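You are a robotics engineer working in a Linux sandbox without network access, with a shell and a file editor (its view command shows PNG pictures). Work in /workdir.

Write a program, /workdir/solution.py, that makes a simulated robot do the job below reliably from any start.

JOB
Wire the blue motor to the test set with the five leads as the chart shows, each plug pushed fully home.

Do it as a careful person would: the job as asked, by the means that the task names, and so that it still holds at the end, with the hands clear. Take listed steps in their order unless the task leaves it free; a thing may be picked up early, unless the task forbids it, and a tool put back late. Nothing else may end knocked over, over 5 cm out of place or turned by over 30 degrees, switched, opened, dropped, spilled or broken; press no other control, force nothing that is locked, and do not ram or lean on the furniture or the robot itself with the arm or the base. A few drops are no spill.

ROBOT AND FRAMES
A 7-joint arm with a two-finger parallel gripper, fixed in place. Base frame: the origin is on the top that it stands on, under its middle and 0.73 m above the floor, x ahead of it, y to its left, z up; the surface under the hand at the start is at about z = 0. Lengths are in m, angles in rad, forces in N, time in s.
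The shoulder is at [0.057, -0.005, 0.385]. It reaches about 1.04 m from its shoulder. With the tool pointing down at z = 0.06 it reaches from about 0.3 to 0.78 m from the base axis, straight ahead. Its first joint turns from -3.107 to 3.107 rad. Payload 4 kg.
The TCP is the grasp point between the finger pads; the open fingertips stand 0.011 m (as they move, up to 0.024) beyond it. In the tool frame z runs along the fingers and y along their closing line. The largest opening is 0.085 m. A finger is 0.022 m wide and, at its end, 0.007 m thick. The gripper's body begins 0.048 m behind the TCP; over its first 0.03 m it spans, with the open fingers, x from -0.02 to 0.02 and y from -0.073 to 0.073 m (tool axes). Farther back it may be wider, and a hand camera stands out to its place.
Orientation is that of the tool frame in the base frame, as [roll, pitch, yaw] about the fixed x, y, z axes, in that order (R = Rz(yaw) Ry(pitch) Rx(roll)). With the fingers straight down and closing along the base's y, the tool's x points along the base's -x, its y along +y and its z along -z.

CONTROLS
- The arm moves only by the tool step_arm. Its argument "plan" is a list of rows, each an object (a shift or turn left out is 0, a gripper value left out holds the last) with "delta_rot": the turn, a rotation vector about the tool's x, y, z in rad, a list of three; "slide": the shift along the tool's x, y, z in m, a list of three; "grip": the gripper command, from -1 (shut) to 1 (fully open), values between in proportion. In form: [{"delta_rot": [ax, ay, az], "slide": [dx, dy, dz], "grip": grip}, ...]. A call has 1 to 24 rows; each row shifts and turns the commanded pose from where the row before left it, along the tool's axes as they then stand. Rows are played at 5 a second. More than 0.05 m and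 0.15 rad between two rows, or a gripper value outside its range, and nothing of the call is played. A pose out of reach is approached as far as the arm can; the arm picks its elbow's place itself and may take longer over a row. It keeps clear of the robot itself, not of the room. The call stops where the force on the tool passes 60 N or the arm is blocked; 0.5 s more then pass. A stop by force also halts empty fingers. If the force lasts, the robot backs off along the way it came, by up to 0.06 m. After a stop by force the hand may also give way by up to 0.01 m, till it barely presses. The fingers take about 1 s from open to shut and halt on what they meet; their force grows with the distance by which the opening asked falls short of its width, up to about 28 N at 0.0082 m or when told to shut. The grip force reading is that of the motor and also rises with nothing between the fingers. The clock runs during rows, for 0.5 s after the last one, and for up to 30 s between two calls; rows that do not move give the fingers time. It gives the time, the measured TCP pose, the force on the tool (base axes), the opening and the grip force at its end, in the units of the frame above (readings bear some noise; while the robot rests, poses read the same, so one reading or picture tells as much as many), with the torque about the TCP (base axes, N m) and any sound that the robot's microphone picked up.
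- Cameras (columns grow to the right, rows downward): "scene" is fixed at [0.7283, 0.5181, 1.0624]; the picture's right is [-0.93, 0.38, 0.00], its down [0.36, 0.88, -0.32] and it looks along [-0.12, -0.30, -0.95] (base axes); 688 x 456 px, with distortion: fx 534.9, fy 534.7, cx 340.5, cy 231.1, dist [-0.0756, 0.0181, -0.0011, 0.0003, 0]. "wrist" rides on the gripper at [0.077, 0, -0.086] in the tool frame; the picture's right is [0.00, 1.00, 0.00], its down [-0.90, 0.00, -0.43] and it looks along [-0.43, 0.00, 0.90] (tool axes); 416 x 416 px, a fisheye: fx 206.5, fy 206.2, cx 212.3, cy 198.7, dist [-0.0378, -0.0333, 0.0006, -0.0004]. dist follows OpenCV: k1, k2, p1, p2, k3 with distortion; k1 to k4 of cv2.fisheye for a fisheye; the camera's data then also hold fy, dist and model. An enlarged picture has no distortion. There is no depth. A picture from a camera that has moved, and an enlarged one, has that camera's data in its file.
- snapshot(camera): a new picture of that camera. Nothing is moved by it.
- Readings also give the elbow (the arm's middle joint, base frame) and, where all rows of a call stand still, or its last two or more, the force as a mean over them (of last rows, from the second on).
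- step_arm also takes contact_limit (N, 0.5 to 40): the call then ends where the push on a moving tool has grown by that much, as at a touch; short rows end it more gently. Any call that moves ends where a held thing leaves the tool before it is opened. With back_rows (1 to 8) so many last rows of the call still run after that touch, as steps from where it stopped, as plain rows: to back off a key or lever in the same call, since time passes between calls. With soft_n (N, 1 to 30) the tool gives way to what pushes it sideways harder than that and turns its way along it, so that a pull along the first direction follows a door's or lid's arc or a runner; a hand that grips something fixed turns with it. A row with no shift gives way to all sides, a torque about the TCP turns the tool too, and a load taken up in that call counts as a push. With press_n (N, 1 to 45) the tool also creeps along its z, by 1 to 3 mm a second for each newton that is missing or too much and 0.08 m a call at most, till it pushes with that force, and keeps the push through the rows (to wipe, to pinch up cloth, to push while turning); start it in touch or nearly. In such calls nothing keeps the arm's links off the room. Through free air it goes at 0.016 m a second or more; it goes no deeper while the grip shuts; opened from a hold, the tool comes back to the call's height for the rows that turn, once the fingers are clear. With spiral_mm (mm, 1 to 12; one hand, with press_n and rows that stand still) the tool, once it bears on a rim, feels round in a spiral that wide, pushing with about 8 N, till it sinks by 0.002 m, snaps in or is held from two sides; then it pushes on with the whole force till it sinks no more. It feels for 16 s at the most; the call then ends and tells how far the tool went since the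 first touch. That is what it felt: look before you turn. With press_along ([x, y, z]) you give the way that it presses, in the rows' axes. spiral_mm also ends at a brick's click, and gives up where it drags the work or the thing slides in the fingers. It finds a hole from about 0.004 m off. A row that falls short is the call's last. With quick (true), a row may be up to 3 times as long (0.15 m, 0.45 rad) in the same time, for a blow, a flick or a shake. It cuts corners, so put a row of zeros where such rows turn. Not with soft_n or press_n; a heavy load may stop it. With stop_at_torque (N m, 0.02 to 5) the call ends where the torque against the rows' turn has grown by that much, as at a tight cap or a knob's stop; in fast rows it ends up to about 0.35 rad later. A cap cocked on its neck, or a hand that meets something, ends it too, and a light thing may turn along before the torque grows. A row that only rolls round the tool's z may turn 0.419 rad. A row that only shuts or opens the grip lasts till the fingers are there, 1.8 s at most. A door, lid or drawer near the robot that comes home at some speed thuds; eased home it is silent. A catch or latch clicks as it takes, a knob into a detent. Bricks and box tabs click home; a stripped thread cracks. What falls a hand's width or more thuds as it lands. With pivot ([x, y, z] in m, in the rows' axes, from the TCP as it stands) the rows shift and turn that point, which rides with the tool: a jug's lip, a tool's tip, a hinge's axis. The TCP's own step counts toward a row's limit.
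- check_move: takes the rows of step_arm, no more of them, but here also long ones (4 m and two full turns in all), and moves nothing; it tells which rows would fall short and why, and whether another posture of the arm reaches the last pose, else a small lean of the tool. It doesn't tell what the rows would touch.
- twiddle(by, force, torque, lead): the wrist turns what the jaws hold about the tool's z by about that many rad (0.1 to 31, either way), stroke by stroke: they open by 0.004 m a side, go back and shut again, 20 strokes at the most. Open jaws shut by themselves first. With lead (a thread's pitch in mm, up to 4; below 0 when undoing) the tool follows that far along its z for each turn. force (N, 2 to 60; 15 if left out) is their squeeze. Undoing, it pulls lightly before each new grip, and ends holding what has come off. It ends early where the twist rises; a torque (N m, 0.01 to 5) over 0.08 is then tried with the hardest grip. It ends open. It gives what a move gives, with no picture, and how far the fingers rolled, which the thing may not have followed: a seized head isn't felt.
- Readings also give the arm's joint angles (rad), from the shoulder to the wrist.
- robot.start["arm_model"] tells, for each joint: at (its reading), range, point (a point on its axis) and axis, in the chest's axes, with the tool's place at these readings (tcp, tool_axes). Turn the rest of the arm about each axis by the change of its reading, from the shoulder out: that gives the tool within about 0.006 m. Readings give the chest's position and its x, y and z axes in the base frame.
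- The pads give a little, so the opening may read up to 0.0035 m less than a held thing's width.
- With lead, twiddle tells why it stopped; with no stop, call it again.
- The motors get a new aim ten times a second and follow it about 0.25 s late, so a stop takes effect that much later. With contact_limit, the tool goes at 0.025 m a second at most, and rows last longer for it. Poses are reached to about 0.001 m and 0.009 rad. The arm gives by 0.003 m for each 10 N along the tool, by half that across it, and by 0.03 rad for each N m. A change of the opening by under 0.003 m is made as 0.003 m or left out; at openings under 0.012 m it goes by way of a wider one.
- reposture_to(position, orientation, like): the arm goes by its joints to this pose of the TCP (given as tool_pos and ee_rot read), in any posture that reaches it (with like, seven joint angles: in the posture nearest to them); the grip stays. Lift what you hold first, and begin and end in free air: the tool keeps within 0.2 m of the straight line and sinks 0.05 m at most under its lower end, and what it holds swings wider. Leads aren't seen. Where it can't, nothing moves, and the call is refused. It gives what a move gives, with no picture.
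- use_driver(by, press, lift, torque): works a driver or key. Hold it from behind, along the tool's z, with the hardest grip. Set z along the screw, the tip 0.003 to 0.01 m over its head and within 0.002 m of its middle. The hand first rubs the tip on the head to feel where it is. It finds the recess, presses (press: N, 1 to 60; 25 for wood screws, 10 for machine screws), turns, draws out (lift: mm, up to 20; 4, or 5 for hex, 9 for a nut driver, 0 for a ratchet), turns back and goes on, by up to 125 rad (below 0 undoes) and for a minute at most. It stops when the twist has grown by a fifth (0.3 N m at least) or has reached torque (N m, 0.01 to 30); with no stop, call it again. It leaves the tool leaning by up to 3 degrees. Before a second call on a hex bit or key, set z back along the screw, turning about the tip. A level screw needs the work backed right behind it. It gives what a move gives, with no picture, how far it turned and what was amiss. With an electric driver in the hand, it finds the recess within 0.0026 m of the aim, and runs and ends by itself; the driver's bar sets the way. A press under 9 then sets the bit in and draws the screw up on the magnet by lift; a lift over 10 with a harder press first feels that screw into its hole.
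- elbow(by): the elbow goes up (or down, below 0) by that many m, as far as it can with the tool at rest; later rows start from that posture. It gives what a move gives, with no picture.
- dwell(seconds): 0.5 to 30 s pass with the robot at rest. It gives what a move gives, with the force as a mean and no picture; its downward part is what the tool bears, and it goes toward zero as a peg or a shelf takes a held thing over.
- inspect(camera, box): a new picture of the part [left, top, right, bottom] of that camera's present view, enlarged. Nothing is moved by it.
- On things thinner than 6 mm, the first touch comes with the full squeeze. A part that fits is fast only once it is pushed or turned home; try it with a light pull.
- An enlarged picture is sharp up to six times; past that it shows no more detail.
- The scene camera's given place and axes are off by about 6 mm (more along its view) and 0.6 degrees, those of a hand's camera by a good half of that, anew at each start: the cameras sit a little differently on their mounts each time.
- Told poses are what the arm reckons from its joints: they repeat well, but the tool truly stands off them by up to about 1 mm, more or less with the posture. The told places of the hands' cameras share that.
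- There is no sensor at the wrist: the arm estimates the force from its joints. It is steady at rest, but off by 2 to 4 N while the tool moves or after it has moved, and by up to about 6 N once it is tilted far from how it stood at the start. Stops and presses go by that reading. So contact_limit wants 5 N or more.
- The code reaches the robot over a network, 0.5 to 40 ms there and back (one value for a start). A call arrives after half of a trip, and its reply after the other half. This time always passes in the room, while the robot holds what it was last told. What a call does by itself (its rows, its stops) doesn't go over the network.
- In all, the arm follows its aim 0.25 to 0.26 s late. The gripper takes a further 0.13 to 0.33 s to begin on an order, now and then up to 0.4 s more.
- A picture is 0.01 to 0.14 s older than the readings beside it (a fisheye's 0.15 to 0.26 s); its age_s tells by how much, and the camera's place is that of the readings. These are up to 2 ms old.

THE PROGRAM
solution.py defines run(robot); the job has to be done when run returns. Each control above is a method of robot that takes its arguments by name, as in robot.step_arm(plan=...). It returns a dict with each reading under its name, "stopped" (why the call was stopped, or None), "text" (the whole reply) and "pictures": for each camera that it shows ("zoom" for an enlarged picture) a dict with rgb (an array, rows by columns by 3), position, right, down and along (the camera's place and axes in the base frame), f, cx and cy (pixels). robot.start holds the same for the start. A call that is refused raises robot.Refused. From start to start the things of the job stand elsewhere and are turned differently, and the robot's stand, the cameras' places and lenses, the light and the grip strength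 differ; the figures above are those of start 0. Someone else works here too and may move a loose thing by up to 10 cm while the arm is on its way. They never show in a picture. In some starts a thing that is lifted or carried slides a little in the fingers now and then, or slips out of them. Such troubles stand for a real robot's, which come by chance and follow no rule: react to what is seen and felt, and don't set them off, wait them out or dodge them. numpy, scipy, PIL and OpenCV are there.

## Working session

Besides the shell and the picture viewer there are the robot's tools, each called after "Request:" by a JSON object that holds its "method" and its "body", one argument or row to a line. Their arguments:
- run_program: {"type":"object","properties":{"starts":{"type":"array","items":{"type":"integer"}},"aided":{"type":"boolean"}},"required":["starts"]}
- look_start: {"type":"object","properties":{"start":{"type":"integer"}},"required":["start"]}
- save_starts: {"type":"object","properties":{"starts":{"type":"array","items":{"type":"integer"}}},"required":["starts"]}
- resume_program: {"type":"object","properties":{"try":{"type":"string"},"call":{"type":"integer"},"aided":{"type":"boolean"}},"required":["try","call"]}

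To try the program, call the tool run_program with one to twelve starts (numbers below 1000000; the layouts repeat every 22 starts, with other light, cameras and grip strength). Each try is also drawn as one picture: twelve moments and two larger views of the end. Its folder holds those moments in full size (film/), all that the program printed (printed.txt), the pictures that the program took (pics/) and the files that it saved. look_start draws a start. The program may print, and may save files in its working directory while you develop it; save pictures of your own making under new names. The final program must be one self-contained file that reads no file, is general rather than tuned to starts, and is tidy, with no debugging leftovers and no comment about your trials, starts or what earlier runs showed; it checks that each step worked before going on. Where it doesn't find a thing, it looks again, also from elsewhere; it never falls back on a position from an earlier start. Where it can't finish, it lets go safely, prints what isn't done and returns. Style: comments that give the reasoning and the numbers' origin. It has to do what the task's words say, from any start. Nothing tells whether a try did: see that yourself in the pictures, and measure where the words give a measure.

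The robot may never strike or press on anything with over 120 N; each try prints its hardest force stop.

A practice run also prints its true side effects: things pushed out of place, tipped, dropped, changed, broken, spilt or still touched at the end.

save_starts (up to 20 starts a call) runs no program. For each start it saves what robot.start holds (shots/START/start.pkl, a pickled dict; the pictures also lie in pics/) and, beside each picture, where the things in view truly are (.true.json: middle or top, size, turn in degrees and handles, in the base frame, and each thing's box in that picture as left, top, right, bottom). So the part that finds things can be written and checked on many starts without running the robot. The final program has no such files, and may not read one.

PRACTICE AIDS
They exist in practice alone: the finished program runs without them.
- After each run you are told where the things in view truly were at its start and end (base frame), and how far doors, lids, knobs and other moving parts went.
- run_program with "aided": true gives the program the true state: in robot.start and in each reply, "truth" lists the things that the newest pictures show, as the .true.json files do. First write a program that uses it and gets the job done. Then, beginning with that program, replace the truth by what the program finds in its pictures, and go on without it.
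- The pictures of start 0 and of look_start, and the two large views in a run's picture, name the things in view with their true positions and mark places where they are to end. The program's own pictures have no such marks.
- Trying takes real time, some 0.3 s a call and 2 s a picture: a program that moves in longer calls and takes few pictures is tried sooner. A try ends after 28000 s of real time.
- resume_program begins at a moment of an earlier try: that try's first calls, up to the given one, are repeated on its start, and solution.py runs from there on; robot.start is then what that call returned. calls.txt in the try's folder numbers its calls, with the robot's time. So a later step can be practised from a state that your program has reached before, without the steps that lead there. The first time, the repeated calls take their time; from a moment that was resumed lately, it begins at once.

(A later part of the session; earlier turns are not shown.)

```bash
cd /workdir; cat src/b_see.py src/c_plugs.py
```

```text
# ---------------------------------------------------------------- pictures

class Picture:
    """A picture with its camera; `mount` corrects the told camera pose."""

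    def __init__(self, data, mount):
        self.data, self.rgb = data, data["rgb"].astype(np.float32)
        axes = np.array([data["right"], data["down"], data["along"]]).T
        self.told = frame(data["position"], Rotation.from_matrix(axes).as_matrix())
        self.pose = self.told @ mount
        self.focal = np.array([data["f"], data.get("fy", data["f"])])
        self.centre = np.array([data["cx"], data["cy"]])

    def project(self, points):
        local = (np.asarray(points, float) - self.pose[:3, 3]) @ self.pose[:3, :3]
        off_axis = np.hypot(local[..., 0], local[..., 1]) + 1e-9
        angle = np.arctan2(off_axis, local[..., 2])
        # Only the radial terms count here; a fisheye has four, a plain lens two, an enlarged picture none.
        is_fisheye = self.data.get("model") == "fisheye"
        radius = angle if is_fisheye else np.tan(angle)
        radius = radius * np.polyval([*self.data.get("dist", [])[:4 if is_fisheye else 2][::-1], 1], radius ** 2)
        radius = np.where(angle < 1.15, radius, 50.0)      # the lens's circle ends at 66 degrees
        return local[..., :2] * (radius / off_axis)[..., None] * self.focal + self.centre

    def rays(self, pixels):
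        """Directions in the camera's frame; for enlarged pictures, which have no distortion."""
        return np.c_[(pixels - self.centre) / self.focal, np.ones(len(pixels))]

    def shows(self, points):
        pixels = self.project(points)
        return np.all((pixels > 1) & (pixels < np.array(self.rgb.shape[1::-1]) - 2), axis=-1)

    def sample(self, points, image=None):
        """The picture (or an image of its size) at a two-dimensional array of points."""
        pixels = self.project(points).astype(np.float32)
        return cv2.remap(self.rgb if image is None else image, pixels[..., 0], pixels[..., 1],
                         cv2.INTER_LINEAR, borderMode=cv2.BORDER_REPLICATE)


def plane_grid(pose, half_u, half_v, pitch):
    """Points on a frame's x-y plane: columns along its x, rows along its y."""
    u, v = np.meshgrid(*[np.arange(-round(h / pitch), round(h / pitch) + 1) * pitch for h in (half_u, half_v)])
    return apply(pose, np.dstack([u, v, np.zeros_like(u)]))


def meet_plane(camera, rays, plane):
    """Where a camera's rays meet a frame's x-y plane, in that frame."""
    local = inverse(plane) @ camera
    directions = rays @ local[:3, :3].T
    return local[:2, 3] - directions[:, :2] * (local[2, 3] / directions[:, 2:])


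def find_edge(picture, bench):
    """The bench's front edge as a frame with x along it, and its contrast (a log ratio).

    It is the long straight step from light to dark within 0.15 m of the frame `bench`.
    """
    pitch, best = 0.002, (-1.0, None)
    light = np.log(picture.rgb.sum(2) + 12)
    for yaw in rad(np.arange(-16, 16.1, 0.5)):
        middle = bench @ flat_frame(-0.12, 0, 0, yaw)
        grid = plane_grid(middle, 0.42, 0.16, pitch)[:, ::5]
        top = np.where(picture.shows(grid), picture.sample(grid, light), np.nan)
        # The median along the edge passes over plugs, the arm and what stands on the floor.
        steps = np.nan_to_num(top[:-8] + top[2:-6] - top[6:-2] - top[8:]) / 2
        scores = np.median(steps, axis=1) + 0.5 * np.clip(steps, 0, 0.6).mean(1)
        if scores.max() > best[0]:
            best = (scores.max(), middle @ frame((0, (scores.argmax() + 4) * pitch - 0.16, 0)))
    return best


# ---------------------------------------------------------------- finding the panels

PAINT = {"red": (190, 50, 45), "black": (45, 45, 45), "yellow": (220, 190, 45),
         "blue": (50, 90, 180), "green": (60, 140, 70)}


def panel_sketch(device, pitch):
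    """A drawing of a panel from above, with the grid of plane_grid."""
    is_motor = device.name == "motor"
    u, v = plane_grid(frame(), *((0.058, 0.046) if is_motor else (0.114, 0.064)), pitch)[..., :2].transpose(2, 0, 1)

    def patch(u0, v0, half_u, half_v):
        return (np.abs(u - u0) < half_u) & (np.abs(v - v0) < half_v)

    sketch = np.zeros(u.shape + (3,), np.float32)
    if is_motor:
        sketch[:] = (45, 85, 135)
        sketch[patch(0, 0, 0.055, 0.043)] = 60
    else:
        sketch[:] = 200
        for side in (-1, 1):        # the two meters: a dark frame round a light dial
            sketch[patch(side * 0.079, -0.032, 0.028, 0.025)] = 50
            sketch[patch(side * 0.079, -0.036, 0.025, 0.017)] = 205
    for colour, (set_socket, motor_socket) in CHART.items():
        u0, v0 = device.sockets[motor_socket if is_motor else set_socket]
        sketch[np.hypot(u - u0, v - v0) < RING_RADIUS] = 160 if is_motor else PAINT[colour]
    return cv2.GaussianBlur(sketch, (0, 0), 0.8)


def match_panel(picture, device, centre, reach, yaws):
    """The panel's likeliest pose within `reach` of `centre`, and the correlation there."""
    pitch = 0.003
    sketch = panel_sketch(device, pitch)
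    half = reach + 0.13
    top = cv2.GaussianBlur(picture.sample(plane_grid(frame((*centre[:2], device.height)), half, half, pitch / 2)),
                           (0, 0), 1.0)
    size = 2 * round(half / pitch) + 1
    best = (-1.0, None)
    for yaw in yaws:
        axes = 2 * turn(UP * yaw)[:2, :2]
        to_top = np.c_[axes, (len(top) - 1) / 2 - axes @ np.full(2, (size - 1) / 2)]
        turned = cv2.warpAffine(top, to_top, (size, size), flags=cv2.INTER_LINEAR | cv2.WARP_INVERSE_MAP,
                                borderValue=(128, 128, 128))
        # A faint chequer keeps the correlation finite where the picture is blank.
        turned[::2, ::2] += 8
        _, score, _, corner = cv2.minMaxLoc(cv2.matchTemplate(turned, sketch, cv2.TM_CCOEFF_NORMED))
        if score > best[0]:
            middle = (np.array(corner) + (np.array(sketch.shape[1::-1]) - size) / 2) * pitch
            best = (score, flat_frame(*centre[:2], device.height, yaw) @ frame((*middle, 0)))
    return best


def ring_rays(picture, socket, reach):
    """Camera rays to the outer edge of the socket ring within `reach` of a pose, or None."""
    pitch = 0.0004
    if not picture.shows(socket[:3, 3]):
        return None
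    grid = plane_grid(socket, reach + 0.011, reach + 0.011, pitch)
    # Square roots even out the contrast between lit and shaded parts.
    tones = np.sqrt(picture.rgb)
    top = cv2.GaussianBlur(picture.sample(grid, tones), (0, 0), 1.0)
    du, dv = cv2.Sobel(top, cv2.CV_32F, 1, 0), cv2.Sobel(top, cv2.CV_32F, 0, 1)
    # Each place votes with the slope across a circle round it; the sum is taken with
    # its sign, as a ring differs from the panel in the same way all round.
    span = 2 * round(reach / pitch) + 1
    around = np.linspace(0, 2 * np.pi, 48, endpoint=False)
    spokes = np.c_[np.cos(around), np.sin(around)]
    votes = np.zeros((span, span, 3), np.float32)
    for spoke in spokes:
        column, row = np.round((len(top) - span) / 2 + spoke * RING_RADIUS / pitch).astype(int)
        window = np.s_[row:row + span, column:column + span]
        votes += np.clip(spoke[0] * du[window] + spoke[1] * dv[window], -5, 5)
    row, column = np.unravel_index(np.linalg.norm(votes, axis=2).argmax(), (span, span))
    contrast = votes[row, column] / (np.linalg.norm(votes[row, column]) + 1e-6)
    middle = (np.array([column, row]) - (span - 1) / 2) * pitch

    radii = RING_RADIUS + np.linspace(-0.002, 0.002, 41)
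    local = middle + spokes[:, None] * radii[:, None]
    points = apply(socket, np.dstack([local, np.zeros(local.shape[:2])]))
    profile = picture.sample(points) @ contrast
    slope = np.gradient(cv2.GaussianBlur(profile, (0, 1), 2.5), axis=1)
    peak = slope[:, 3:-3].argmax(1) + 3
    before, at, after = (slope[np.arange(len(peak)), peak + k] for k in (-1, 0, 1))
    radius = radii[peak] + 1e-4 * np.clip((after - before) / (2 * (2 * at - before - after) + 1e-6), -1, 1)
    edge = middle + spokes * radius[:, None]
    clear = (at > max(0.5, 0.3 * np.median(at))) & picture.shows(points[:, -1])
    keep = clear
    for tolerance in (0.001, 0.0005, 0.0003):       # shed what doesn't lie on one circle
        if keep.sum() < 26:
            return None
        basis = np.c_[spokes, np.ones(len(spokes))]
        keep = clear & (np.abs(basis @ np.linalg.lstsq(basis[keep], radius[keep], rcond=None)[0] - radius) < tolerance)
    if keep.sum() < 26 or abs(np.mean(radius[keep]) - RING_RADIUS) > 0.0009:
        return None
    return picture.rays(picture.project(apply(socket, np.c_[edge[keep], np.zeros(keep.sum())])))


def find_rings(picture, device, reach):
    rings = {name: ring_rays(picture, device.socket(name), reach) for name in device.sockets if name not in device.wired}
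    return {name: rays for name, rays in rings.items() if rays is not None}


def ring_misfit(camera, panel, sockets, rings):
    return np.concatenate([np.linalg.norm(meet_plane(camera, rays, panel) - sockets[name], axis=1) - RING_RADIUS
                           for name, rays in rings.items()])


def fit_panel(picture, device, rings, slack):
    """The panel pose that puts the rings where they are seen, and the misfit that is left.

    `slack` is how far it may be from the known one: three shifts, three turns.
    """
    def misfit(change):
        return ring_misfit(picture.pose, device.pose @ nudge(change * slack), device.sockets, rings)

    # Edge points are good to 0.0001 m, but neighbours share their errors.
    fit = least_squares(lambda change: np.r_[misfit(change) / 0.0003, change], np.zeros(6), loss="soft_l1")
    return device.pose @ nudge(fit.x * slack), np.sqrt(np.mean(misfit(fit.x) ** 2))


def calibrate(sightings):
    """The camera's mount and the devices' poses that explain all (picture, device, rings)."""
    devices = list(dict.fromkeys(device for _, device, _ in sightings))
    # Scales of the unknowns: the mount is told to about 0.0035 m and 0.006 rad; a device
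    # stands on the bench, or with one side on a cable; told tool poses are good to 0.0005 m.
    mount_scale = np.r_[[0.0035] * 3, [0.006] * 3]
    device_scale = np.array([0.02, 0.02, 0.002, 0.005, 0.01, 0.1])
    view_scale = np.r_[[0.0004] * 3, [0.001] * 3]

    def unpack(x):
        x = x.reshape(-1, 6)
        poses = {device: flat_frame(*device.pose[:2, 3], device.height, bearing(device.pose[:3, 0]))
                 @ nudge(row * device_scale) for device, row in zip(devices, x[1:])}
        return nudge(x[0] * mount_scale), poses, x[1 + len(devices):]

    def misfit(x):
        mount, poses, views = unpack(x)
        return np.concatenate([
            ring_misfit(picture.told @ mount @ nudge(view * view_scale), poses[device], device.sockets, rings) / 0.0003
            for (picture, device, rings), view in zip(sightings, views)] + [x])

    return unpack(least_squares(misfit, np.zeros(6 * (1 + len(devices) + len(sightings)))).x)[:2]


# ---------------------------------------------------------------- finding plugs

# Hue (degrees) and strength of each lead's colour, as log ratios to the grey bench;
# in these terms light and colour cast drop out.
TINTS = {"red": (1, 0.75), "yellow": (56, 0.85), "green": (131, 0.43), "blue": (-143, 0.71)}
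BODY_MIDDLE = np.array([0.0, 0.0, -BODY / 2])


def ramp(value, zero, one):
    return np.clip((value - zero) / (one - zero), 0, 1).astype(np.float32)


def plug_patch(across, along):
    """Points in a plug's middle plane, in its frame."""
    return np.array([(0, y, z) for z in along for y in across])


def hidden(eye, points, boxes):
    """Which of the points lie behind one of the boxes."""
    covered = np.zeros(np.shape(points)[:-1], bool)
    for box in boxes:
        start = apply(inverse(box.pose), eye)
        sight = apply(inverse(box.pose), points) - start + 1e-9
        a, b = (-box.half - start) / sight, (box.half - start) / sight
        covered |= np.maximum(np.minimum(a, b).max(-1), 0) < np.minimum(np.maximum(a, b).min(-1), 1)
    return covered


def climb(score, reach, rounds):
    """The small motion (shifts, rotation vector) with the best score, on ever finer grids."""
    reach = np.array(reach, float)
    grid = np.array(list(itertools.product(*[np.linspace(-1, 1, 5) if r else [0] for r in reach])))
    best = np.zeros(6)
    for level in range(rounds):
        trials = best + grid * reach / 2 ** level
        best = trials[score(trials).argmax()]
    return best


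def moved(plug, changes, points):
    """Points of a plug, for each of several small motions about its body's middle."""
    turned = (points - BODY_MIDDLE) @ turn(changes[:, 3:]).transpose(0, 2, 1)
    return apply(plug, turned + BODY_MIDDLE + changes[:, None, :3])


def after(plug, change):
    return plug @ frame(BODY_MIDDLE) @ nudge(change) @ frame(-BODY_MIDDLE)


def outline(plug, eye, side_length):
    """Points on the body's edges as seen from `eye`, and directions across them.

    These are its sides for `side_length` from the front, its front rim and its rear rim.
    """
    eye = apply(inverse(plug), eye)
    angles = np.arange(8) * np.pi / 4 + np.pi / 8
    angles = angles[np.argsort(wrap(angles - bearing(eye)))]
    corners = np.c_[np.cos(angles), np.sin(angles), np.zeros(8)] * PLUG_RADIUS / np.cos(np.pi / 8)
    aside = wrap(bearing((eye - corners).T) - bearing(eye))
    first, last = aside.argmax(), aside.argmin()
    across = np.cross(UP, eye) / np.hypot(*eye[:2])
    sides = [corners[k] - UP * back for k in (first, last) for back in np.arange(0.002, side_length, 0.0015)]
    near, far = corners[first:last + 1], np.vstack([corners[last:], corners[:first + 1]])
    # From behind, the near half of the front rim is the outline; from in front, the far half.
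    rims = [a + part * (b - a) for rim in (near if eye[2] < 0 else far, near - UP * BODY)
            for a, b in zip(rim, rim[1:]) for part in np.linspace(0.1, 0.9, 5)]
    return np.array(sides + rims), np.array([across] * len(sides) + [UP] * len(rims))


def edge_strengths(picture, plug, side_length, width):
    """A function that tells, for small motions of the plug, the contrast at each outline point."""
    points, across = outline(plug, picture.pose[:3, 3], side_length)
    pixel = np.linalg.norm(plug[:3, 3] - picture.pose[:3, 3]) / picture.focal[0]
    width = max(width, 1.5 * pixel)
    smooth = cv2.GaussianBlur(np.sqrt(picture.rgb), (0, 0), 0.6 * width / pixel)

    def strengths(changes):
        one, other = (picture.sample(moved(plug, changes, points + side * width * across), smooth) for side in (-1, 1))
        # The root keeps a few strong foreign edges from outvoting the many right ones.
        return np.sqrt(np.linalg.norm(one - other, axis=2))

    return strengths


def fit_outline(picture, plug, reach, side_length=BODY):
    """The pose within about `reach` at which the plug's outline lies on the picture's edges."""
    for width, part in ((0.0008, 1.0), (0.0003, 0.3)):
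        strengths = edge_strengths(picture, plug, side_length, width)
        plug = after(plug, climb(lambda changes: strengths(changes).sum(1), np.array(reach) * part, 4))
    return plug


def fit_held(picture, plug):
    """Where a plug really is that should be at that pose between the pads.

    The pads leave it free to slide and to swing in their plane.  The camera lies in that
    plane, so it sees the swing only as a change of length.  A shift in depth that explains
    the length puts the pin's tip where the swing does, within a tenth; so shifts will do.
    """
    ray = apply(inverse(plug), picture.pose[:3, 3]) - BODY_MIDDLE
    changes = np.array([np.r_[depth * ray / np.linalg.norm(ray) + UP * along, 0, 0, 0]
                        for depth in np.arange(-0.008, 0.0081, 0.001) for along in np.arange(-0.01, 0.0101, 0.0004)])
    # The sides mirror in the pads, so only their first 0.007 m count.
    rims = edge_strengths(picture, plug, 0.0, 0.0004)(changes).reshape(len(changes), 2, -1).mean(2)
    plug = after(plug, changes[rims.prod(1).argmax()])
    return fit_outline(picture, plug, (0.001, 0.0008, 0.0005, 0, 0, 0), side_length=0.007)


class Plug:
    """A plug that lies loose, and the view in which it was seen."""

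    def __init__(self, colour, pose, likeness, view):
        self.colour, self.pose, self.likeness, self.view = colour, pose, likeness, view
        self.middle = apply(pose, BODY_MIDDLE)
        self.yaw = bearing(pose[:3, 2])

    def boxes(self):
        return [Box(self.pose, (-PLUG_RADIUS, -PLUG_RADIUS, -BODY - 0.002), (PLUG_RADIUS, PLUG_RADIUS, 0)),
                Box(self.pose, (-PLUG_RADIUS, -0.003, -BODY - TAPER), (0.003, 0.003, PIN))]


class BenchView:
    """A picture of the bench, as maps of how much each pixel looks like each lead."""

    def __init__(self, picture, centre, radius, bench, boxes):
        self.picture, self.bench, self.boxes = picture, bench, boxes
        self.grid = plane_grid(frame((*centre[:2], PLUG_RADIUS)), radius, radius, 0.002)
        self.in_sight = self.sees(self.grid)
        # The bench is the lightest large thing there; the floor and shadows are darker.
        colours = picture.sample(self.grid)[self.in_sight]
        colours = colours if len(colours) > 100 else picture.rgb.reshape(-1, 3)
        colours = colours[np.argsort(colours.sum(1))]
        white = np.median(colours[len(colours) * 7 // 10:len(colours) * 19 // 20], axis=0)
        red, green, blue = np.log((cv2.GaussianBlur(picture.rgb, (0, 0), 0.6) + 4) / (white + 4)).transpose(2, 0, 1)
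        tint = (2 * red - green - blue) / np.sqrt(6) + 1j * (green - blue) / np.sqrt(2)
        self.paint = {colour: ramp(np.abs(tint) / strength, 0.25, 0.7)
                      * ramp(np.abs(wrap(np.angle(tint) - rad(hue))), rad(32), rad(18))
                      for colour, (hue, strength) in TINTS.items()}
        # Black is told from shadow by being narrow: darker than all within 0.01 m of it.
        dark = -(red + green + blue) / 3 * ramp(np.abs(tint), 0.33, 0.2)
        width = 2 * round(0.01 * picture.focal[0] / np.linalg.norm(picture.pose[:3, 3] - centre)) + 1
        narrow = cv2.morphologyEx(dark.astype(np.float32), cv2.MORPH_TOPHAT, np.ones((width, width)))
        self.paint["black"] = ramp(narrow, 0.2, 0.75)
        # The shadow beside a plug is narrow too, but stays under 1.0, where sharp black has 1.3 or more.
        self.solid = dict(self.paint, black=self.paint["black"] * ramp(dark, 0.9, 1.25))

    def sees(self, points):
        return self.picture.shows(points) & ~hidden(self.picture.pose[:3, 3], points, self.boxes)

    def shares(self, colour, plug, changes):
        """The share of that colour in the body's two halves, and in four patches round it."""
        along = np.linspace(-BODY + 0.003, -0.003, 8)
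        patches = [plug_patch([y], along) for y in (-0.004, 0.004, -0.0105, 0.0105)]
        patches += [plug_patch([-0.006, -0.005, 0.005, 0.006], z) for z in ((0.005, 0.008), (-0.036, -0.038))]
        paint = self.picture.sample(moved(plug, changes, np.vstack(patches)), self.paint[colour])
        return paint.reshape(len(changes), 6, -1).mean(2)

    def plug_near(self, colour, spot):
        """The likeliest plug of that colour with its body at about the spot."""
        def contrast(changes):
            shares = self.shares(colour, pose, changes)
            return shares[:, :2].mean(1) - shares[:, 2:].mean(1)

        pose = lying_plug(*spot[:2], 0.0) @ frame(-BODY_MIDDLE)
        shifts = np.arange(-0.009, 0.01, 0.003)
        coarse = np.array([(0, y, z, yaw, 0, 0) for y in shifts for z in shifts for yaw in rad(np.arange(0, 180, 15))])
        pose = after(pose, coarse[contrast(coarse).argmax()])
        pose = after(pose, climb(contrast, (0, 0.002, 0.004, 0.15, 0, 0), 3))
        # The colour goes on at the cable's end, and stops at the pin's.
        tail = plug_patch(np.linspace(-0.004, 0.004, 7), -BODY - np.linspace(0.004, 0.028, 9))
        ends = np.array([np.zeros(6), (0, 0, 0, np.pi, 0, 0)])
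        cable = self.picture.sample(moved(pose, ends, tail), self.paint[colour]).reshape(2, 9, 7).max(2).mean(1)
        pose = after(pose, ends[cable.argmax()])
        shares = self.shares(colour, pose, np.zeros((1, 6)))[0]
        return Plug(colour, pose, shares[:2].min() - (shares[2:].max() + shares[2:].mean()) / 2, self)

    def plugs(self):
        """All loose plugs in sight, the likeliest first."""
        found = []
        for colour, paint in self.paint.items():
            top = self.picture.sample(self.grid, paint)
            # Blobs as wide as a plug: blurred by 0.005 m, less blurred by 0.014 m.
            blobs = (cv2.GaussianBlur(top, (0, 0), 2.5) - cv2.GaussianBlur(top, (0, 0), 7)) * self.in_sight
            peaks = (blobs > 0.22) & (blobs == cv2.dilate(blobs, np.ones((7, 7))))
            found += [self.plug_near(colour, spot) for spot in self.grid[peaks][np.argsort(-blobs[peaks])[:16]]]
        plugs = []
        for plug in sorted(found, key=lambda plug: -plug.likeness):
            twin = any(other.colour == plug.colour and np.linalg.norm(other.middle - plug.middle) < 0.035 for other in plugs)
            if plug.likeness > 0.45 and not twin:
                plugs.append(plug)
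        return plugs

    def cable(self, plug):
        """Pieces of a plug's cable, each with its distance from the plug's front, as far as it can be followed."""
        point, heading = apply(plug.pose, (0, 0, -BODY - TAPER)) * (1, 1, 0) + UP * CABLE_RADIUS, plug.yaw + np.pi
        bends, step = rad(np.arange(-42, 43, 6)), 0.008
        for back in np.arange(BODY + TAPER + step, 0.3, step):
            ways = np.c_[np.cos(heading + bends), np.sin(heading + bends), np.zeros(len(bends))]
            # Looking 0.02 m ahead bridges the places where other cables cross it.
            paint = self.picture.sample(point + ways[:, None] * np.linspace(0.003, 0.02, 10)[:, None], self.paint[plug.colour])
            best = (paint.mean(1) - 0.15 * np.abs(bends)).argmax()
            point, heading = point + step * ways[best], heading + bends[best]
            if paint[best].mean() < 0.2 or not self.sees(point):
                return
            yield back, Plug(plug.colour, lying_plug(*point[:2], heading + np.pi, CABLE_RADIUS), paint[best].min(), self)

    def paint_at(self, points, but=None):
        """How much the points look like any lead, or any `but` the one of that colour."""
        paint = np.max([paint for colour, paint in self.solid.items() if colour != but], 0)
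        # Beyond the edge there is only the brown floor.
        return self.picture.sample(points, paint) * (apply(inverse(self.bench), points)[..., 1] < -0.005)

    def clutter(self, plug, across, along, but=None):
        """The most lead colour in a patch given in a lying plug's frame."""
        return self.paint_at(apply(plug, plug_patch(across, along))[None], but).max()

    def bare_radius(self, points, but):
        """How far the bench is seen to be bare round the points, but for one lead."""
        bare = self.in_sight & (self.paint_at(self.grid, but) < 0.4)
        radius = cv2.distanceTransform(np.pad(bare, 1).astype(np.uint8), cv2.DIST_L2, 5) * 0.002
        cells = np.clip(np.round((points - self.grid[0, 0])[..., :2] / 0.002).astype(int) + 1, 0, len(radius) - 1)
        return radius[cells[..., 1], cells[..., 0]]
```

```bash
cd /workdir; cat src/d_job.py; cat held_eval.py; cat exp.py rp.py fake.py dbg.sh
```

```text
# ---------------------------------------------------------------- the workplace

CRUISE_Z = 0.25         # the lowest point of the hand passes over seated cables at this height
CAMERA_TILT = rad(25.5)  # the camera looks this far off the tool's z, toward the fingers


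def aloft(pose):
    return shifted(pose, UP * max(0.0, CRUISE_Z - apply(pose, hand_points(0.02))[:, 2].min()))


def view_pose(target, distance, side, tilt, aim):
    """The tool pose that shows the target `aim` above the picture's middle, clear of the fingers."""
    rotation = hand_rotation(side, tilt)
    ray = np.array([np.sin(aim - CAMERA_TILT), 0, np.cos(aim - CAMERA_TILT)])
    return frame(target - rotation @ (CAMERA_AT + distance * ray), rotation)


class Cell:
    """What is known of the workplace, and the ways to look at it."""

    def __init__(self, robot):
        self.robot, self.arm = robot, Arm(robot)
        self.motor, self.test_set = new_motor(), new_test_set()
        self.devices = (self.motor, self.test_set)
        self.mount = np.eye(4)
        self.lens = robot.start["pictures"]["wrist"]
        self.bench = None       # frame on the front edge, level with the test set: x along it, y outward
        self.backdrop = []
        self.overview, self.loose = None, []

    def obstacles(self):
        boxes = STAND + self.backdrop
        for device in self.devices:
            if device.pose is not None:
                boxes = boxes + device.boxes() + device.plug_boxes()
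        return boxes

    def set_bench(self, edge):
        """Lay the bench frame on that edge, and keep the arm off the chart and the wall."""
        self.bench = edge
        # The chart (0.42 m wide, 0.265 m high) stands behind the test set, 0.40 m or more
        # from the edge, and leans back by 33 degrees.
        chart = Box(self.bench @ frame((0, -0.40, 0), turn([rad(33), 0, 0])), (-0.3, -0.1, 0), (0.3, 0, 0.32))
        # The bench is 0.70 m deep.  The elbow is 0.02 m thicker than the links, and strays by 0.04 m.
        self.arm.wall = Box(self.bench, (-2, -2, -1), (2, -0.64, 2))
        self.backdrop = [chart, self.arm.wall]

    def on_bench(self, points):
        """Points in the bench frame."""
        return apply(inverse(self.bench), points)

    def snapshot(self):
        return Picture(self.robot.snapshot(camera="wrist")["pictures"]["wrist"], self.mount)

    def enlarge(self, points):
        """An enlarged picture of the part of the wrist camera's view that holds the points."""
        # The camera's told place rides with the tool, so the lens's first picture tells the box.
        lens = Picture(self.lens, self.mount)
        lens.pose = self.arm.pose @ frame(CAMERA_AT, turn([0, -CAMERA_TILT, 0]) @ turn(UP * np.pi / 2)) @ self.mount
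        # Beyond 125 px from the middle an undistorted picture spends its pixels on the rim.
        pixels = np.clip(lens.project(points), lens.centre - 125, lens.centre + 125)
        middle = (pixels.min(0) + pixels.max(0)) / 2
        half = max(np.ptp(pixels, axis=0).max() / 2, 35)       # six times is the sharpest
        middle = np.clip(middle, lens.centre - 125 + half, lens.centre + 125 - half)
        box = np.round(np.r_[middle - half, middle + half]).astype(int).tolist()
        return Picture(self.robot.inspect(camera="wrist", box=box)["pictures"]["zoom"], self.mount)

    def rise(self):
        above = aloft(self.arm.pose)
        if apart(self.arm.pose, above)[0] > 0.005:
            self.arm.attempt([above])

    def go_to(self, poses):
        """Take the hand to the first of the poses that it can get to from above."""
        self.rise()
        boxes = self.obstacles() + [BENCH]
        for pose in poses:
            way = [aloft(pose), pose]
            if hand_clearance(boxes, in_steps(way[0], way), self.arm.gap).min() < 0.012:
                continue
            if self.arm.travel(way, boxes):
                self.arm.move([pose])
                self.arm.rest()
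                return True
        return False

    def look_down(self, target, distance, side, aim=rad(15)):
        """Put the camera over the target, with its side as near to `side` as the arm allows."""
        return self.go_to(view_pose(target, distance, side + rad(swing), CAMERA_TILT - aim + rad(lean), aim)
                          for lean in (0, 20, -20) for swing in (0, 45, -45, 90, -90, 180))

    def spot(self, device, picture, centre, reach):
        """Take the device's rough pose from a wide picture, if it shows there."""
        score, pose = match_panel(picture, device, centre, reach, rad(np.arange(-180, 180, 6)))
        # A panel in full view correlates by 0.6 to 0.8, other things by 0.45 at most.
        if score > 0.5:
            device.pose = match_panel(picture, device, pose[:3, 3], 0.02,
                                      bearing(pose[:3, 0]) + rad(np.arange(-6, 6.1, 1.5)))[1]
        return score > 0.5

    def first_views(self):
        """The pictures of the start, then new ones toward the left, away from the wall."""
        yield from (Picture(self.robot.start["pictures"][camera], np.eye(4)) for camera in ("scene", "wrist"))
        for toward, radius in ((15, 0.5), (40, 0.45), (15, 0.35), (25, 0.65)):
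            self.look_down(apply(flat_frame(0, 0, 0.1, rad(toward)), (radius, 0, 0)), 0.37, rad(toward))
            yield self.snapshot()

    def find_devices(self):
        """Rough poses of the bench's edge and of both devices."""
        for count, picture in enumerate(self.first_views()):
            found = [device for device in self.devices
                     if device.pose is not None or self.spot(device, picture, np.array([0.45, 0.1, 0.1]), 0.4)]
            if len(found) == 2 or found and count:
                break
        else:
            raise Trouble("neither the motor nor the test set is to be seen")
        # They stand in a row along the bench, 0.28 m apart and some 0.3 m from its edge.
        row = flat_frame(*found[-1].pose[:2, 3], 0.0, bearing(sum(device.pose[:3, 0] for device in found)))
        row = row @ frame((0.28 * (found[-1] is self.motor), 0, 0))
        if len(found) == 2:
            row = flat_frame(*row[:3, 3], bearing(self.test_set.pose[:3, 3] - self.motor.pose[:3, 3] + 0.4 * row[:3, 0]))
        self.take_edge(Picture(self.robot.start["pictures"]["scene"], np.eye(4)), row @ frame((0, 0.3, 0)))
        for device in self.devices:
            if device.pose is None:
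                device.pose = row @ frame((-0.28 * (device is self.motor), 0, device.height))
            self.locate(device)

    def locate(self, device):
        """Look from above for a device within 0.15 m of where it is thought to be."""
        for u, v, side in ((0, 0, 0), (0, 0.05, -90), (0.08, 0.05, 45), (-0.08, 0.05, -45)):
            if (self.look_down(apply(device.pose, (u, v, 0)), 0.3, bearing(self.bench[:3, 0]) + rad(side))
                    and self.spot(device, self.snapshot(), device.pose[:3, 3], 0.15)):
                return
        raise Trouble(f"the {device.name} is not to be seen")

    def take_edge(self, picture, guess):
        contrast, edge = find_edge(picture, guess)
        edge = edge if contrast > 0.3 else guess      # the true edge has 0.45 or more
        self.set_bench(edge @ frame((apply(inverse(edge), guess[:3, 3])[0], 0, 0)))

    def read_rings(self, device, reach, names):
        """An enlarged picture of those sockets, and the rings found in it."""
        around = np.vstack([plane_grid(device.socket(name), *[0.01 + reach] * 3).reshape(-1, 3) for name in names])
        picture = self.enlarge(around)
        return picture, find_rings(picture, device, reach)

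    def survey(self):
        """Find both devices and measure the camera's mount on their rings."""
        self.find_devices()
        # Views from several sides and slants tell a shifted camera from a shifted device.
        views = [(self.test_set, 0, 20), (self.test_set, -90, -25), (self.test_set, -90, 20),
                 (self.motor, -90, -25), (self.motor, 0, 20), (self.motor, 90, 20), (self.motor, -90, 40)]
        sightings = []
        for device, side, tilt in views:
            middle = apply(device.pose, (*np.mean(list(device.sockets.values()), axis=0), 0))
            side = bearing(device.pose[:3, 0]) + rad(side)
            if not self.go_to(view_pose(middle, 0.21, side + rad(swing), rad(tilt), rad(10)) for swing in (0, 30, -30)):
                continue
            picture, rings = self.read_rings(device, 0.012, device.sockets)
            if len(rings) >= 4:
                pose, misfit = fit_panel(picture, device, rings, np.array([0.01, 0.01, 0.003, 0.01, 0.01, 0.1]))
                if misfit < 0.0004:
                    device.pose = pose
                    sightings.append((picture, device, rings))
        if any(sum(seen is device for _, seen, _ in sightings) < 2 for device in self.devices):
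            raise Trouble("too few good views of the sockets")
        self.mount, poses = calibrate(sightings)
        for device, pose in poses.items():
            device.pose = pose

    def bench_view(self, picture, centre, radius):
        return BenchView(picture, centre, radius, self.bench, self.obstacles() + finger_boxes(self.arm.pose, self.arm.gap))

    def lookouts(self, device):
        """Places (u, v, camera side) in the bench frame to look down on, the device's own end first."""
        motor = self.on_bench(self.motor.pose[:3, 3])[0]
        ends = [(motor - 0.13, -0.13, np.pi), (0.14, -0.13, 0.0)]
        own, other = ends if device is self.motor else ends[::-1]
        return [own, (motor / 2, -0.17, -np.pi / 2), (own[0], -0.27, own[2]), other, (motor / 2, -0.05, own[2])]

    def overlook(self, u, v, side):
        """Look down on that part of the bench, and note the loose plugs there."""
        centre = apply(self.bench, (u, v, 0))
        if not self.look_down(centre, 0.38, bearing(self.bench[:3, 0]) + side):
            return []
        self.overview = self.bench_view(self.snapshot(), centre, 0.36)
        self.loose = self.overview.plugs()
        return self.loose

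    def measure_edge(self):
        """The scene camera puts the edge up to 0.025 m off, and plugs lie as near to it as that."""
        middle = apply(self.bench, (-0.15, -0.1, 0))
        if self.look_down(middle, 0.45, bearing(self.bench[:3, 1]), aim=0.0):
            self.take_edge(self.snapshot(), self.bench)

    def look_closer(self, plug):
        """The plug as an enlarged picture shows it, or None if there is none after all."""
        around = plane_grid(frame(plug.middle), 0.045, 0.045, 0.045).reshape(-1, 3)
        picture = self.enlarge(around)
        view = self.bench_view(picture, plug.middle, 0.06)
        seen = view.plug_near(plug.colour, plug.middle)
        if seen.likeness < 0.35 or not view.sees(seen.middle):
            return None
        return Plug(plug.colour, fit_outline(picture, seen.pose, (0, 0.0015, 0.0025, 0.06, 0, 0)), seen.likeness, view)

    def look_along(self, plug):
        """The pieces of a plug's cable, from an enlarged picture in which the fingers hide none of it."""
        middle = apply(plug.pose, (0, 0, -0.13))
        if not self.look_down(middle, 0.36, bearing(-self.bench[:3, 1])):
            return []
        picture = self.enlarge(plane_grid(frame(middle), 0.13, 0.13, 0.13).reshape(-1, 3))
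        return list(self.bench_view(picture, middle, 0.13).cable(plug))

    def find_plug(self, colour, device):
        for u, v, side in self.lookouts(device):
            centre = apply(self.bench, (u, v, 0))
            plugs = [plug for plug in self.overlook(u, v, side) if plug.colour == colour]
            # Sure ones first, and of a lead's two plugs the nearer.
            for plug in sorted(plugs, key=lambda plug: np.linalg.norm(plug.middle - centre) + (plug.likeness < 0.55)):
                camera = self.overview.picture
                if np.abs(camera.project(plug.middle) - camera.centre).max() > 100:
                    self.look_down(plug.middle, 0.38, bearing(self.bench[:3, 0]) + side)
                seen = self.look_closer(plug)
                if seen:
                    self.loose = [other for other in self.loose if other is not plug]
                    return seen
        raise Trouble(f"no loose {colour} plug is to be seen")
from lib import *
PIN=0.017
def fit_held(picture, plug, gap, V):
    tip = plug @ frame(UP * PIN)
    eye = apply(inverse(plug), picture.pose[:3, 3]) - BODY_MIDDLE
    PROFILE = [(0.0011, PIN,50), (PLUG_RADIUS, 0.0001,13), (PLUG_RADIUS, -BODY,50), (0.0038, -0.0327,50), (0.0029, -0.0398,50)]
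    PROFILE += V.get('more',[]);n=len(PROFILE)
    edges = [np.c_[1.02*r * np.cos(arc), r * np.sin(arc), np.full(8, z)] for r, z, a in PROFILE for arc in [rad(np.linspace(-a,a,8))]]
    edges += [np.c_[np.zeros(8), np.tile([-r, r], 4), np.linspace(*span, 8)]
              for r, span in ((0.002, (0.005, 0.013)), (gap/2, (-0.006, -0.001)))]
    points = np.vstack(edges) - UP * PIN
    across = np.repeat([UP] * n + [(0, 1, 0)] * 2, 8, axis=0)
    pixel = np.linalg.norm(eye) / picture.focal[0]
    def motions(changes):
        return changes[:, :3] + changes[:, :1] * UP * eye[2] / eye[0], turn(changes[:, 3:])
    def score(changes, width, count):
        shifts, turns = motions(changes)
        one, other = (picture.sample(apply(tip, (points + side * width * across)[:8*count] @ turns.transpose(0, 2, 1) + shifts[:, None]), smooth) for side in (-1, 1))
        strengths = np.sqrt(np.linalg.norm(one - other, axis=2)).reshape(len(changes), count, 8).mean(2)
        depth = shifts[:, 0] - (PIN + 0.021) * changes[:, 4]
        return np.log(strengths+V.get('eps',.3)).sum(1) - V.get('pd',.1)*(depth / 0.004) ** 2 - V.get('ps',0)*np.abs(changes[:,4])/rad(10)
    smooth = cv2.GaussianBlur(np.sqrt(picture.rgb), (0, 0), 0.6 * 0.0003 / pixel)
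    trials = np.array([(x+(PIN+0.021)*swing, 0, z, 0, swing, 0) for x in np.arange(-0.003, 0.0061, 0.001) for z in np.arange(-0.018, 0.009, 0.0003) for swing in rad(np.arange(-21, 22, 1.5))])
    best = trials[score(trials, 0.0003,n).argmax()]
    best = best + climb(lambda ch: score(best+ch, 0.0003,n+2),(0.0008,0.0015,0.0002,0,rad(2),0),2)
    smooth = cv2.GaussianBlur(np.sqrt(picture.rgb), (0, 0), 0.6 * 0.0002 / pixel)
    best = best + climb(lambda ch: score(best+ch, 0.0002,n+2),(0.0006,0.0003,0.0002,0,rad(1.5),0),3)
    shift, rotation = motions(best[None])
    return tip @ frame(shift[0], rotation[0]) @ frame(-UP * PIN), score(best[None],0.0002,n+2)[0]
H=pickle.load(open('v/held.pkl','rb'))
P=lying_plug(.5,0,0);meant=inverse(FINE_GRIPS[0].pose(P))@P
D=[(h,load(h['f'])[1]) for h in H if h['over'] is not None]
def ev(V,show=False):
  R=[];np.set_printoptions(precision=1)
  for h,p in D:
    nom=h['tool']@meant;pl,sc=fit_held(p,nom,max(h['gap'],.013),V)
    rel=inverse(nom)@pl;loc=apply(inverse(nom),h['T']['centre'])*1000
    err=apply(rel,(0,0,-.0105))*1000-loc;sw=np.degrees(rotvec(rel[:3,:3])[1]);T=h['T'].get('tilt',0)
    R.append(np.r_[err,abs(sw)-T,sw,sc,T,apply(rel,UP*PIN)[0]*1000-loc[0],h['over'][0]-loc[0]])
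    if show and (abs(R[-1][3])>2.5 or sc<3.6): print(tag(h['f']),h['what'][:6],'old',h['over'],'tip',apply(rel,UP*PIN)*1000-UP*17,'swing %.1f true %d'%(sw,T),'err',err,'%.1f'%sc)
  R=np.array(R);g=R[:,6]<=1;m=(R[:,6]>2)&(R[:,6]<20);np.set_printoptions(precision=2)
  print(V,'flat: swing',R[g,4].mean().round(2),R[g,4].std().round(2),'tip',R[g,7].mean().round(2),R[g,7].std().round(2),'old',R[g,8].std().round(2),'| swung err',np.percentile(R[m,3],[5,25,50,75,95]))
if __name__=='__main__':
  for V in eval(sys.argv[1]): ev(V,len(sys.argv)>2)
from sol import *
from rec import *
np.set_printoptions(precision=4,suppress=True,linewidth=200)
class W(Wiring):
    def debug(s,tag,*a):
        a=list(a)
        if len(a)>1 and getattr(a[-1],'shape',0)==(4,4):
            if tag=='over': d=(inverse(a[-2])@a[-1])[:3,3]
            else: d=a[-1][:3,3]-a[-2][:3,3]
            a[-2:]=[np.round(d*1000,1)]
        if a and isinstance(a[0],dict): a[0]=[round(float(v),3) for v in a[0].values()]
        out('DBG',tag,*a)
        if tag=='=====' and s.robot.n>1050: raise Cut()
class Cut(Exception): pass
def run(robot):
    rb=Rec(robot);c=W(rb);rb.job=c
    n=int(os.getcwd().split('start')[-1])
    try:
        if n%22 in(7,10,13,15):
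            import trap;trap.go(c,n)
        else: c.work()
    except Cut: pass
    finally: out('DBG ===== END',len(c.motor.wired)+len(c.test_set.wired),'t',rb.last['time_s'],'real',round(time.time()-rb.t0))
# replay find_plug from records: rp(run, call number of the ===== line)
from lib import *
def rp(run,n,colour,cls=None):
    fs=[f for f in sorted(glob.glob(f'runs/{run}/rec/*.pkl')) if int(f[-8:-4])>n]
    ov=None
    for f in fs:
        who=pickle.load(open(f,'rb'))['who']
        if 'overlook' in who: ov=f
        elif 'find_plug/look_closer' in who:
            c,p,d=load(ov,cls);eye=p.pose[:3,3]
            ray=p.pose[:3,:3]@[0,-np.sin(rad(15)),np.cos(rad(15))];centre=eye-ray*eye[2]/ray[2]
            c.overview=c.bench_view(p,centre,.36);c.loose=c.overview.plugs()
            c2,p2,_=load(f,cls);c.arm.reading=c2.arm.reading;c.enlarge=lambda pts:p2
            mid=p2.pose[:3,3]-p2.pose[:3,2]*p2.pose[2,3]/p2.pose[2,2]
            plug=min((x for x in c.loose if x.colour==colour),key=lambda x:np.linalg.norm(x.middle-mid),default=None)
            if plug is None: print('none',run,n);return
            c.loose.remove(plug);seen=c.look_closer(plug)
            if seen: return c,seen
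def top(c,plug,marks=()):
    mid=c.on_bench(plug.middle);g=plane_grid(c.bench@frame((mid[0],-.16,.004)),.22,.18,.001)[::-1]
    im=np.ascontiguousarray(c.overview.picture.sample(g)[...,::-1].astype(np.uint8))
    px=lambda p:(int((c.on_bench(p)[0]-mid[0]+.22)*1000),int((.02-c.on_bench(p)[1])*1000))
    for m in [plug.pose]+list(marks): cv2.arrowedLine(im,px(apply(m,(0,0,-.04))),px(apply(m,(0,0,.016))),(255,0,255) if m is plug.pose else (255,255,0),1)
    return im
"""Development only: a kinematic stand-in for the robot."""
from rp import *
class Kin:
    class Refused(Exception): pass
    def __init__(s,start,last):
        s.start=start;s.m=ArmModel(start);s.q=np.array([last['joint angles']]);s.gap=last['finger_gap'];s.held=.013;s.n=0
        s.pose=frame(*[p[0] for p in s.m.forward(s.q)[:2]])
    def read(s):
        s.n+=1
        return {'tool_pos':s.pose[:3,3].tolist(),'ee_rot':Rotation.from_matrix(s.pose[:3,:3]).as_euler('xyz').tolist(),'joint angles':s.q[0].tolist(),'finger_gap':s.gap,'contact_force':[0,0,0],'wrist_torque':[0,0,0],'stopped':None,'text':'','time_s':0}
    def step_arm(s,plan,**k):
        assert 1<=len(plan)<=24
        for r in plan:
            assert np.linalg.norm(r.get('slide',[0]))<=.05 and np.linalg.norm(r.get('delta_rot',[0]))<=.15
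            s.pose=s.pose@frame(r.get('slide',(0,0,0)),turn(r.get('delta_rot',(0,0,0))));s.q=s.m.solve(s.q,s.pose,5)[0]
            if 'grip' in r: s.gap=(r['grip']+1)/2*FULL_GAP or s.held
        return s.read()
    def reposture_to(s,position,orientation,like):
        s.q=np.array([like]);s.pose=frame(position,Rotation.from_euler('xyz',orientation).as_matrix());return s.read()
    def dwell(s,**k): return s.read()
    def elbow(s,**k): return s.read()
    def check_move(s,**k): return {}
    def inspect(s,**k): pass
def kin(c):
    c.robot=c.arm.robot=Kin(c.robot.start,c.arm.reading);c.arm.reading=c.robot.read()
    c.look_again=lambda plug,grip:(c.arm.move([shifted(grip.pose(plug.pose),UP*HOVER)]),plug)[1];c.snapshot=lambda:None
    return c
def finds(run):
    """call numbers before each find_plug"""
    r=[];prev=''
    for f in sorted(glob.glob(f'runs/{run}/rec/*.pkl')):
        who=pickle.load(open(f,'rb'))['who']
        if 'overlook' in who and 'overlook' not in prev: r.append(int(f[-8:-4])-1)
        prev=who
    return r
#!/bin/bash
for d in /workdir/runs/$1; do echo -n "## $(basename $d)"; awk '/^[0-9]/{n=$1} /^DBG/{ if ($2=="rings") next; if ($2=="=====") printf "\n[%s]", n; $1=""; printf "%s;", $0}' $d/log.txt | sed "s/===== //; s/  */ /g; s/\[ /[/g; s/'//g; s/np.float64//g; s/, /,/g; s/test set/set/; s/; the commanded pose is now the measured one//; s/0\.0*\([0-9]\)/.&/g; s/\.0\./\./g; s/TROUBLE/!!/g" | grep -v "${2:-zzzz}"; echo; done
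```

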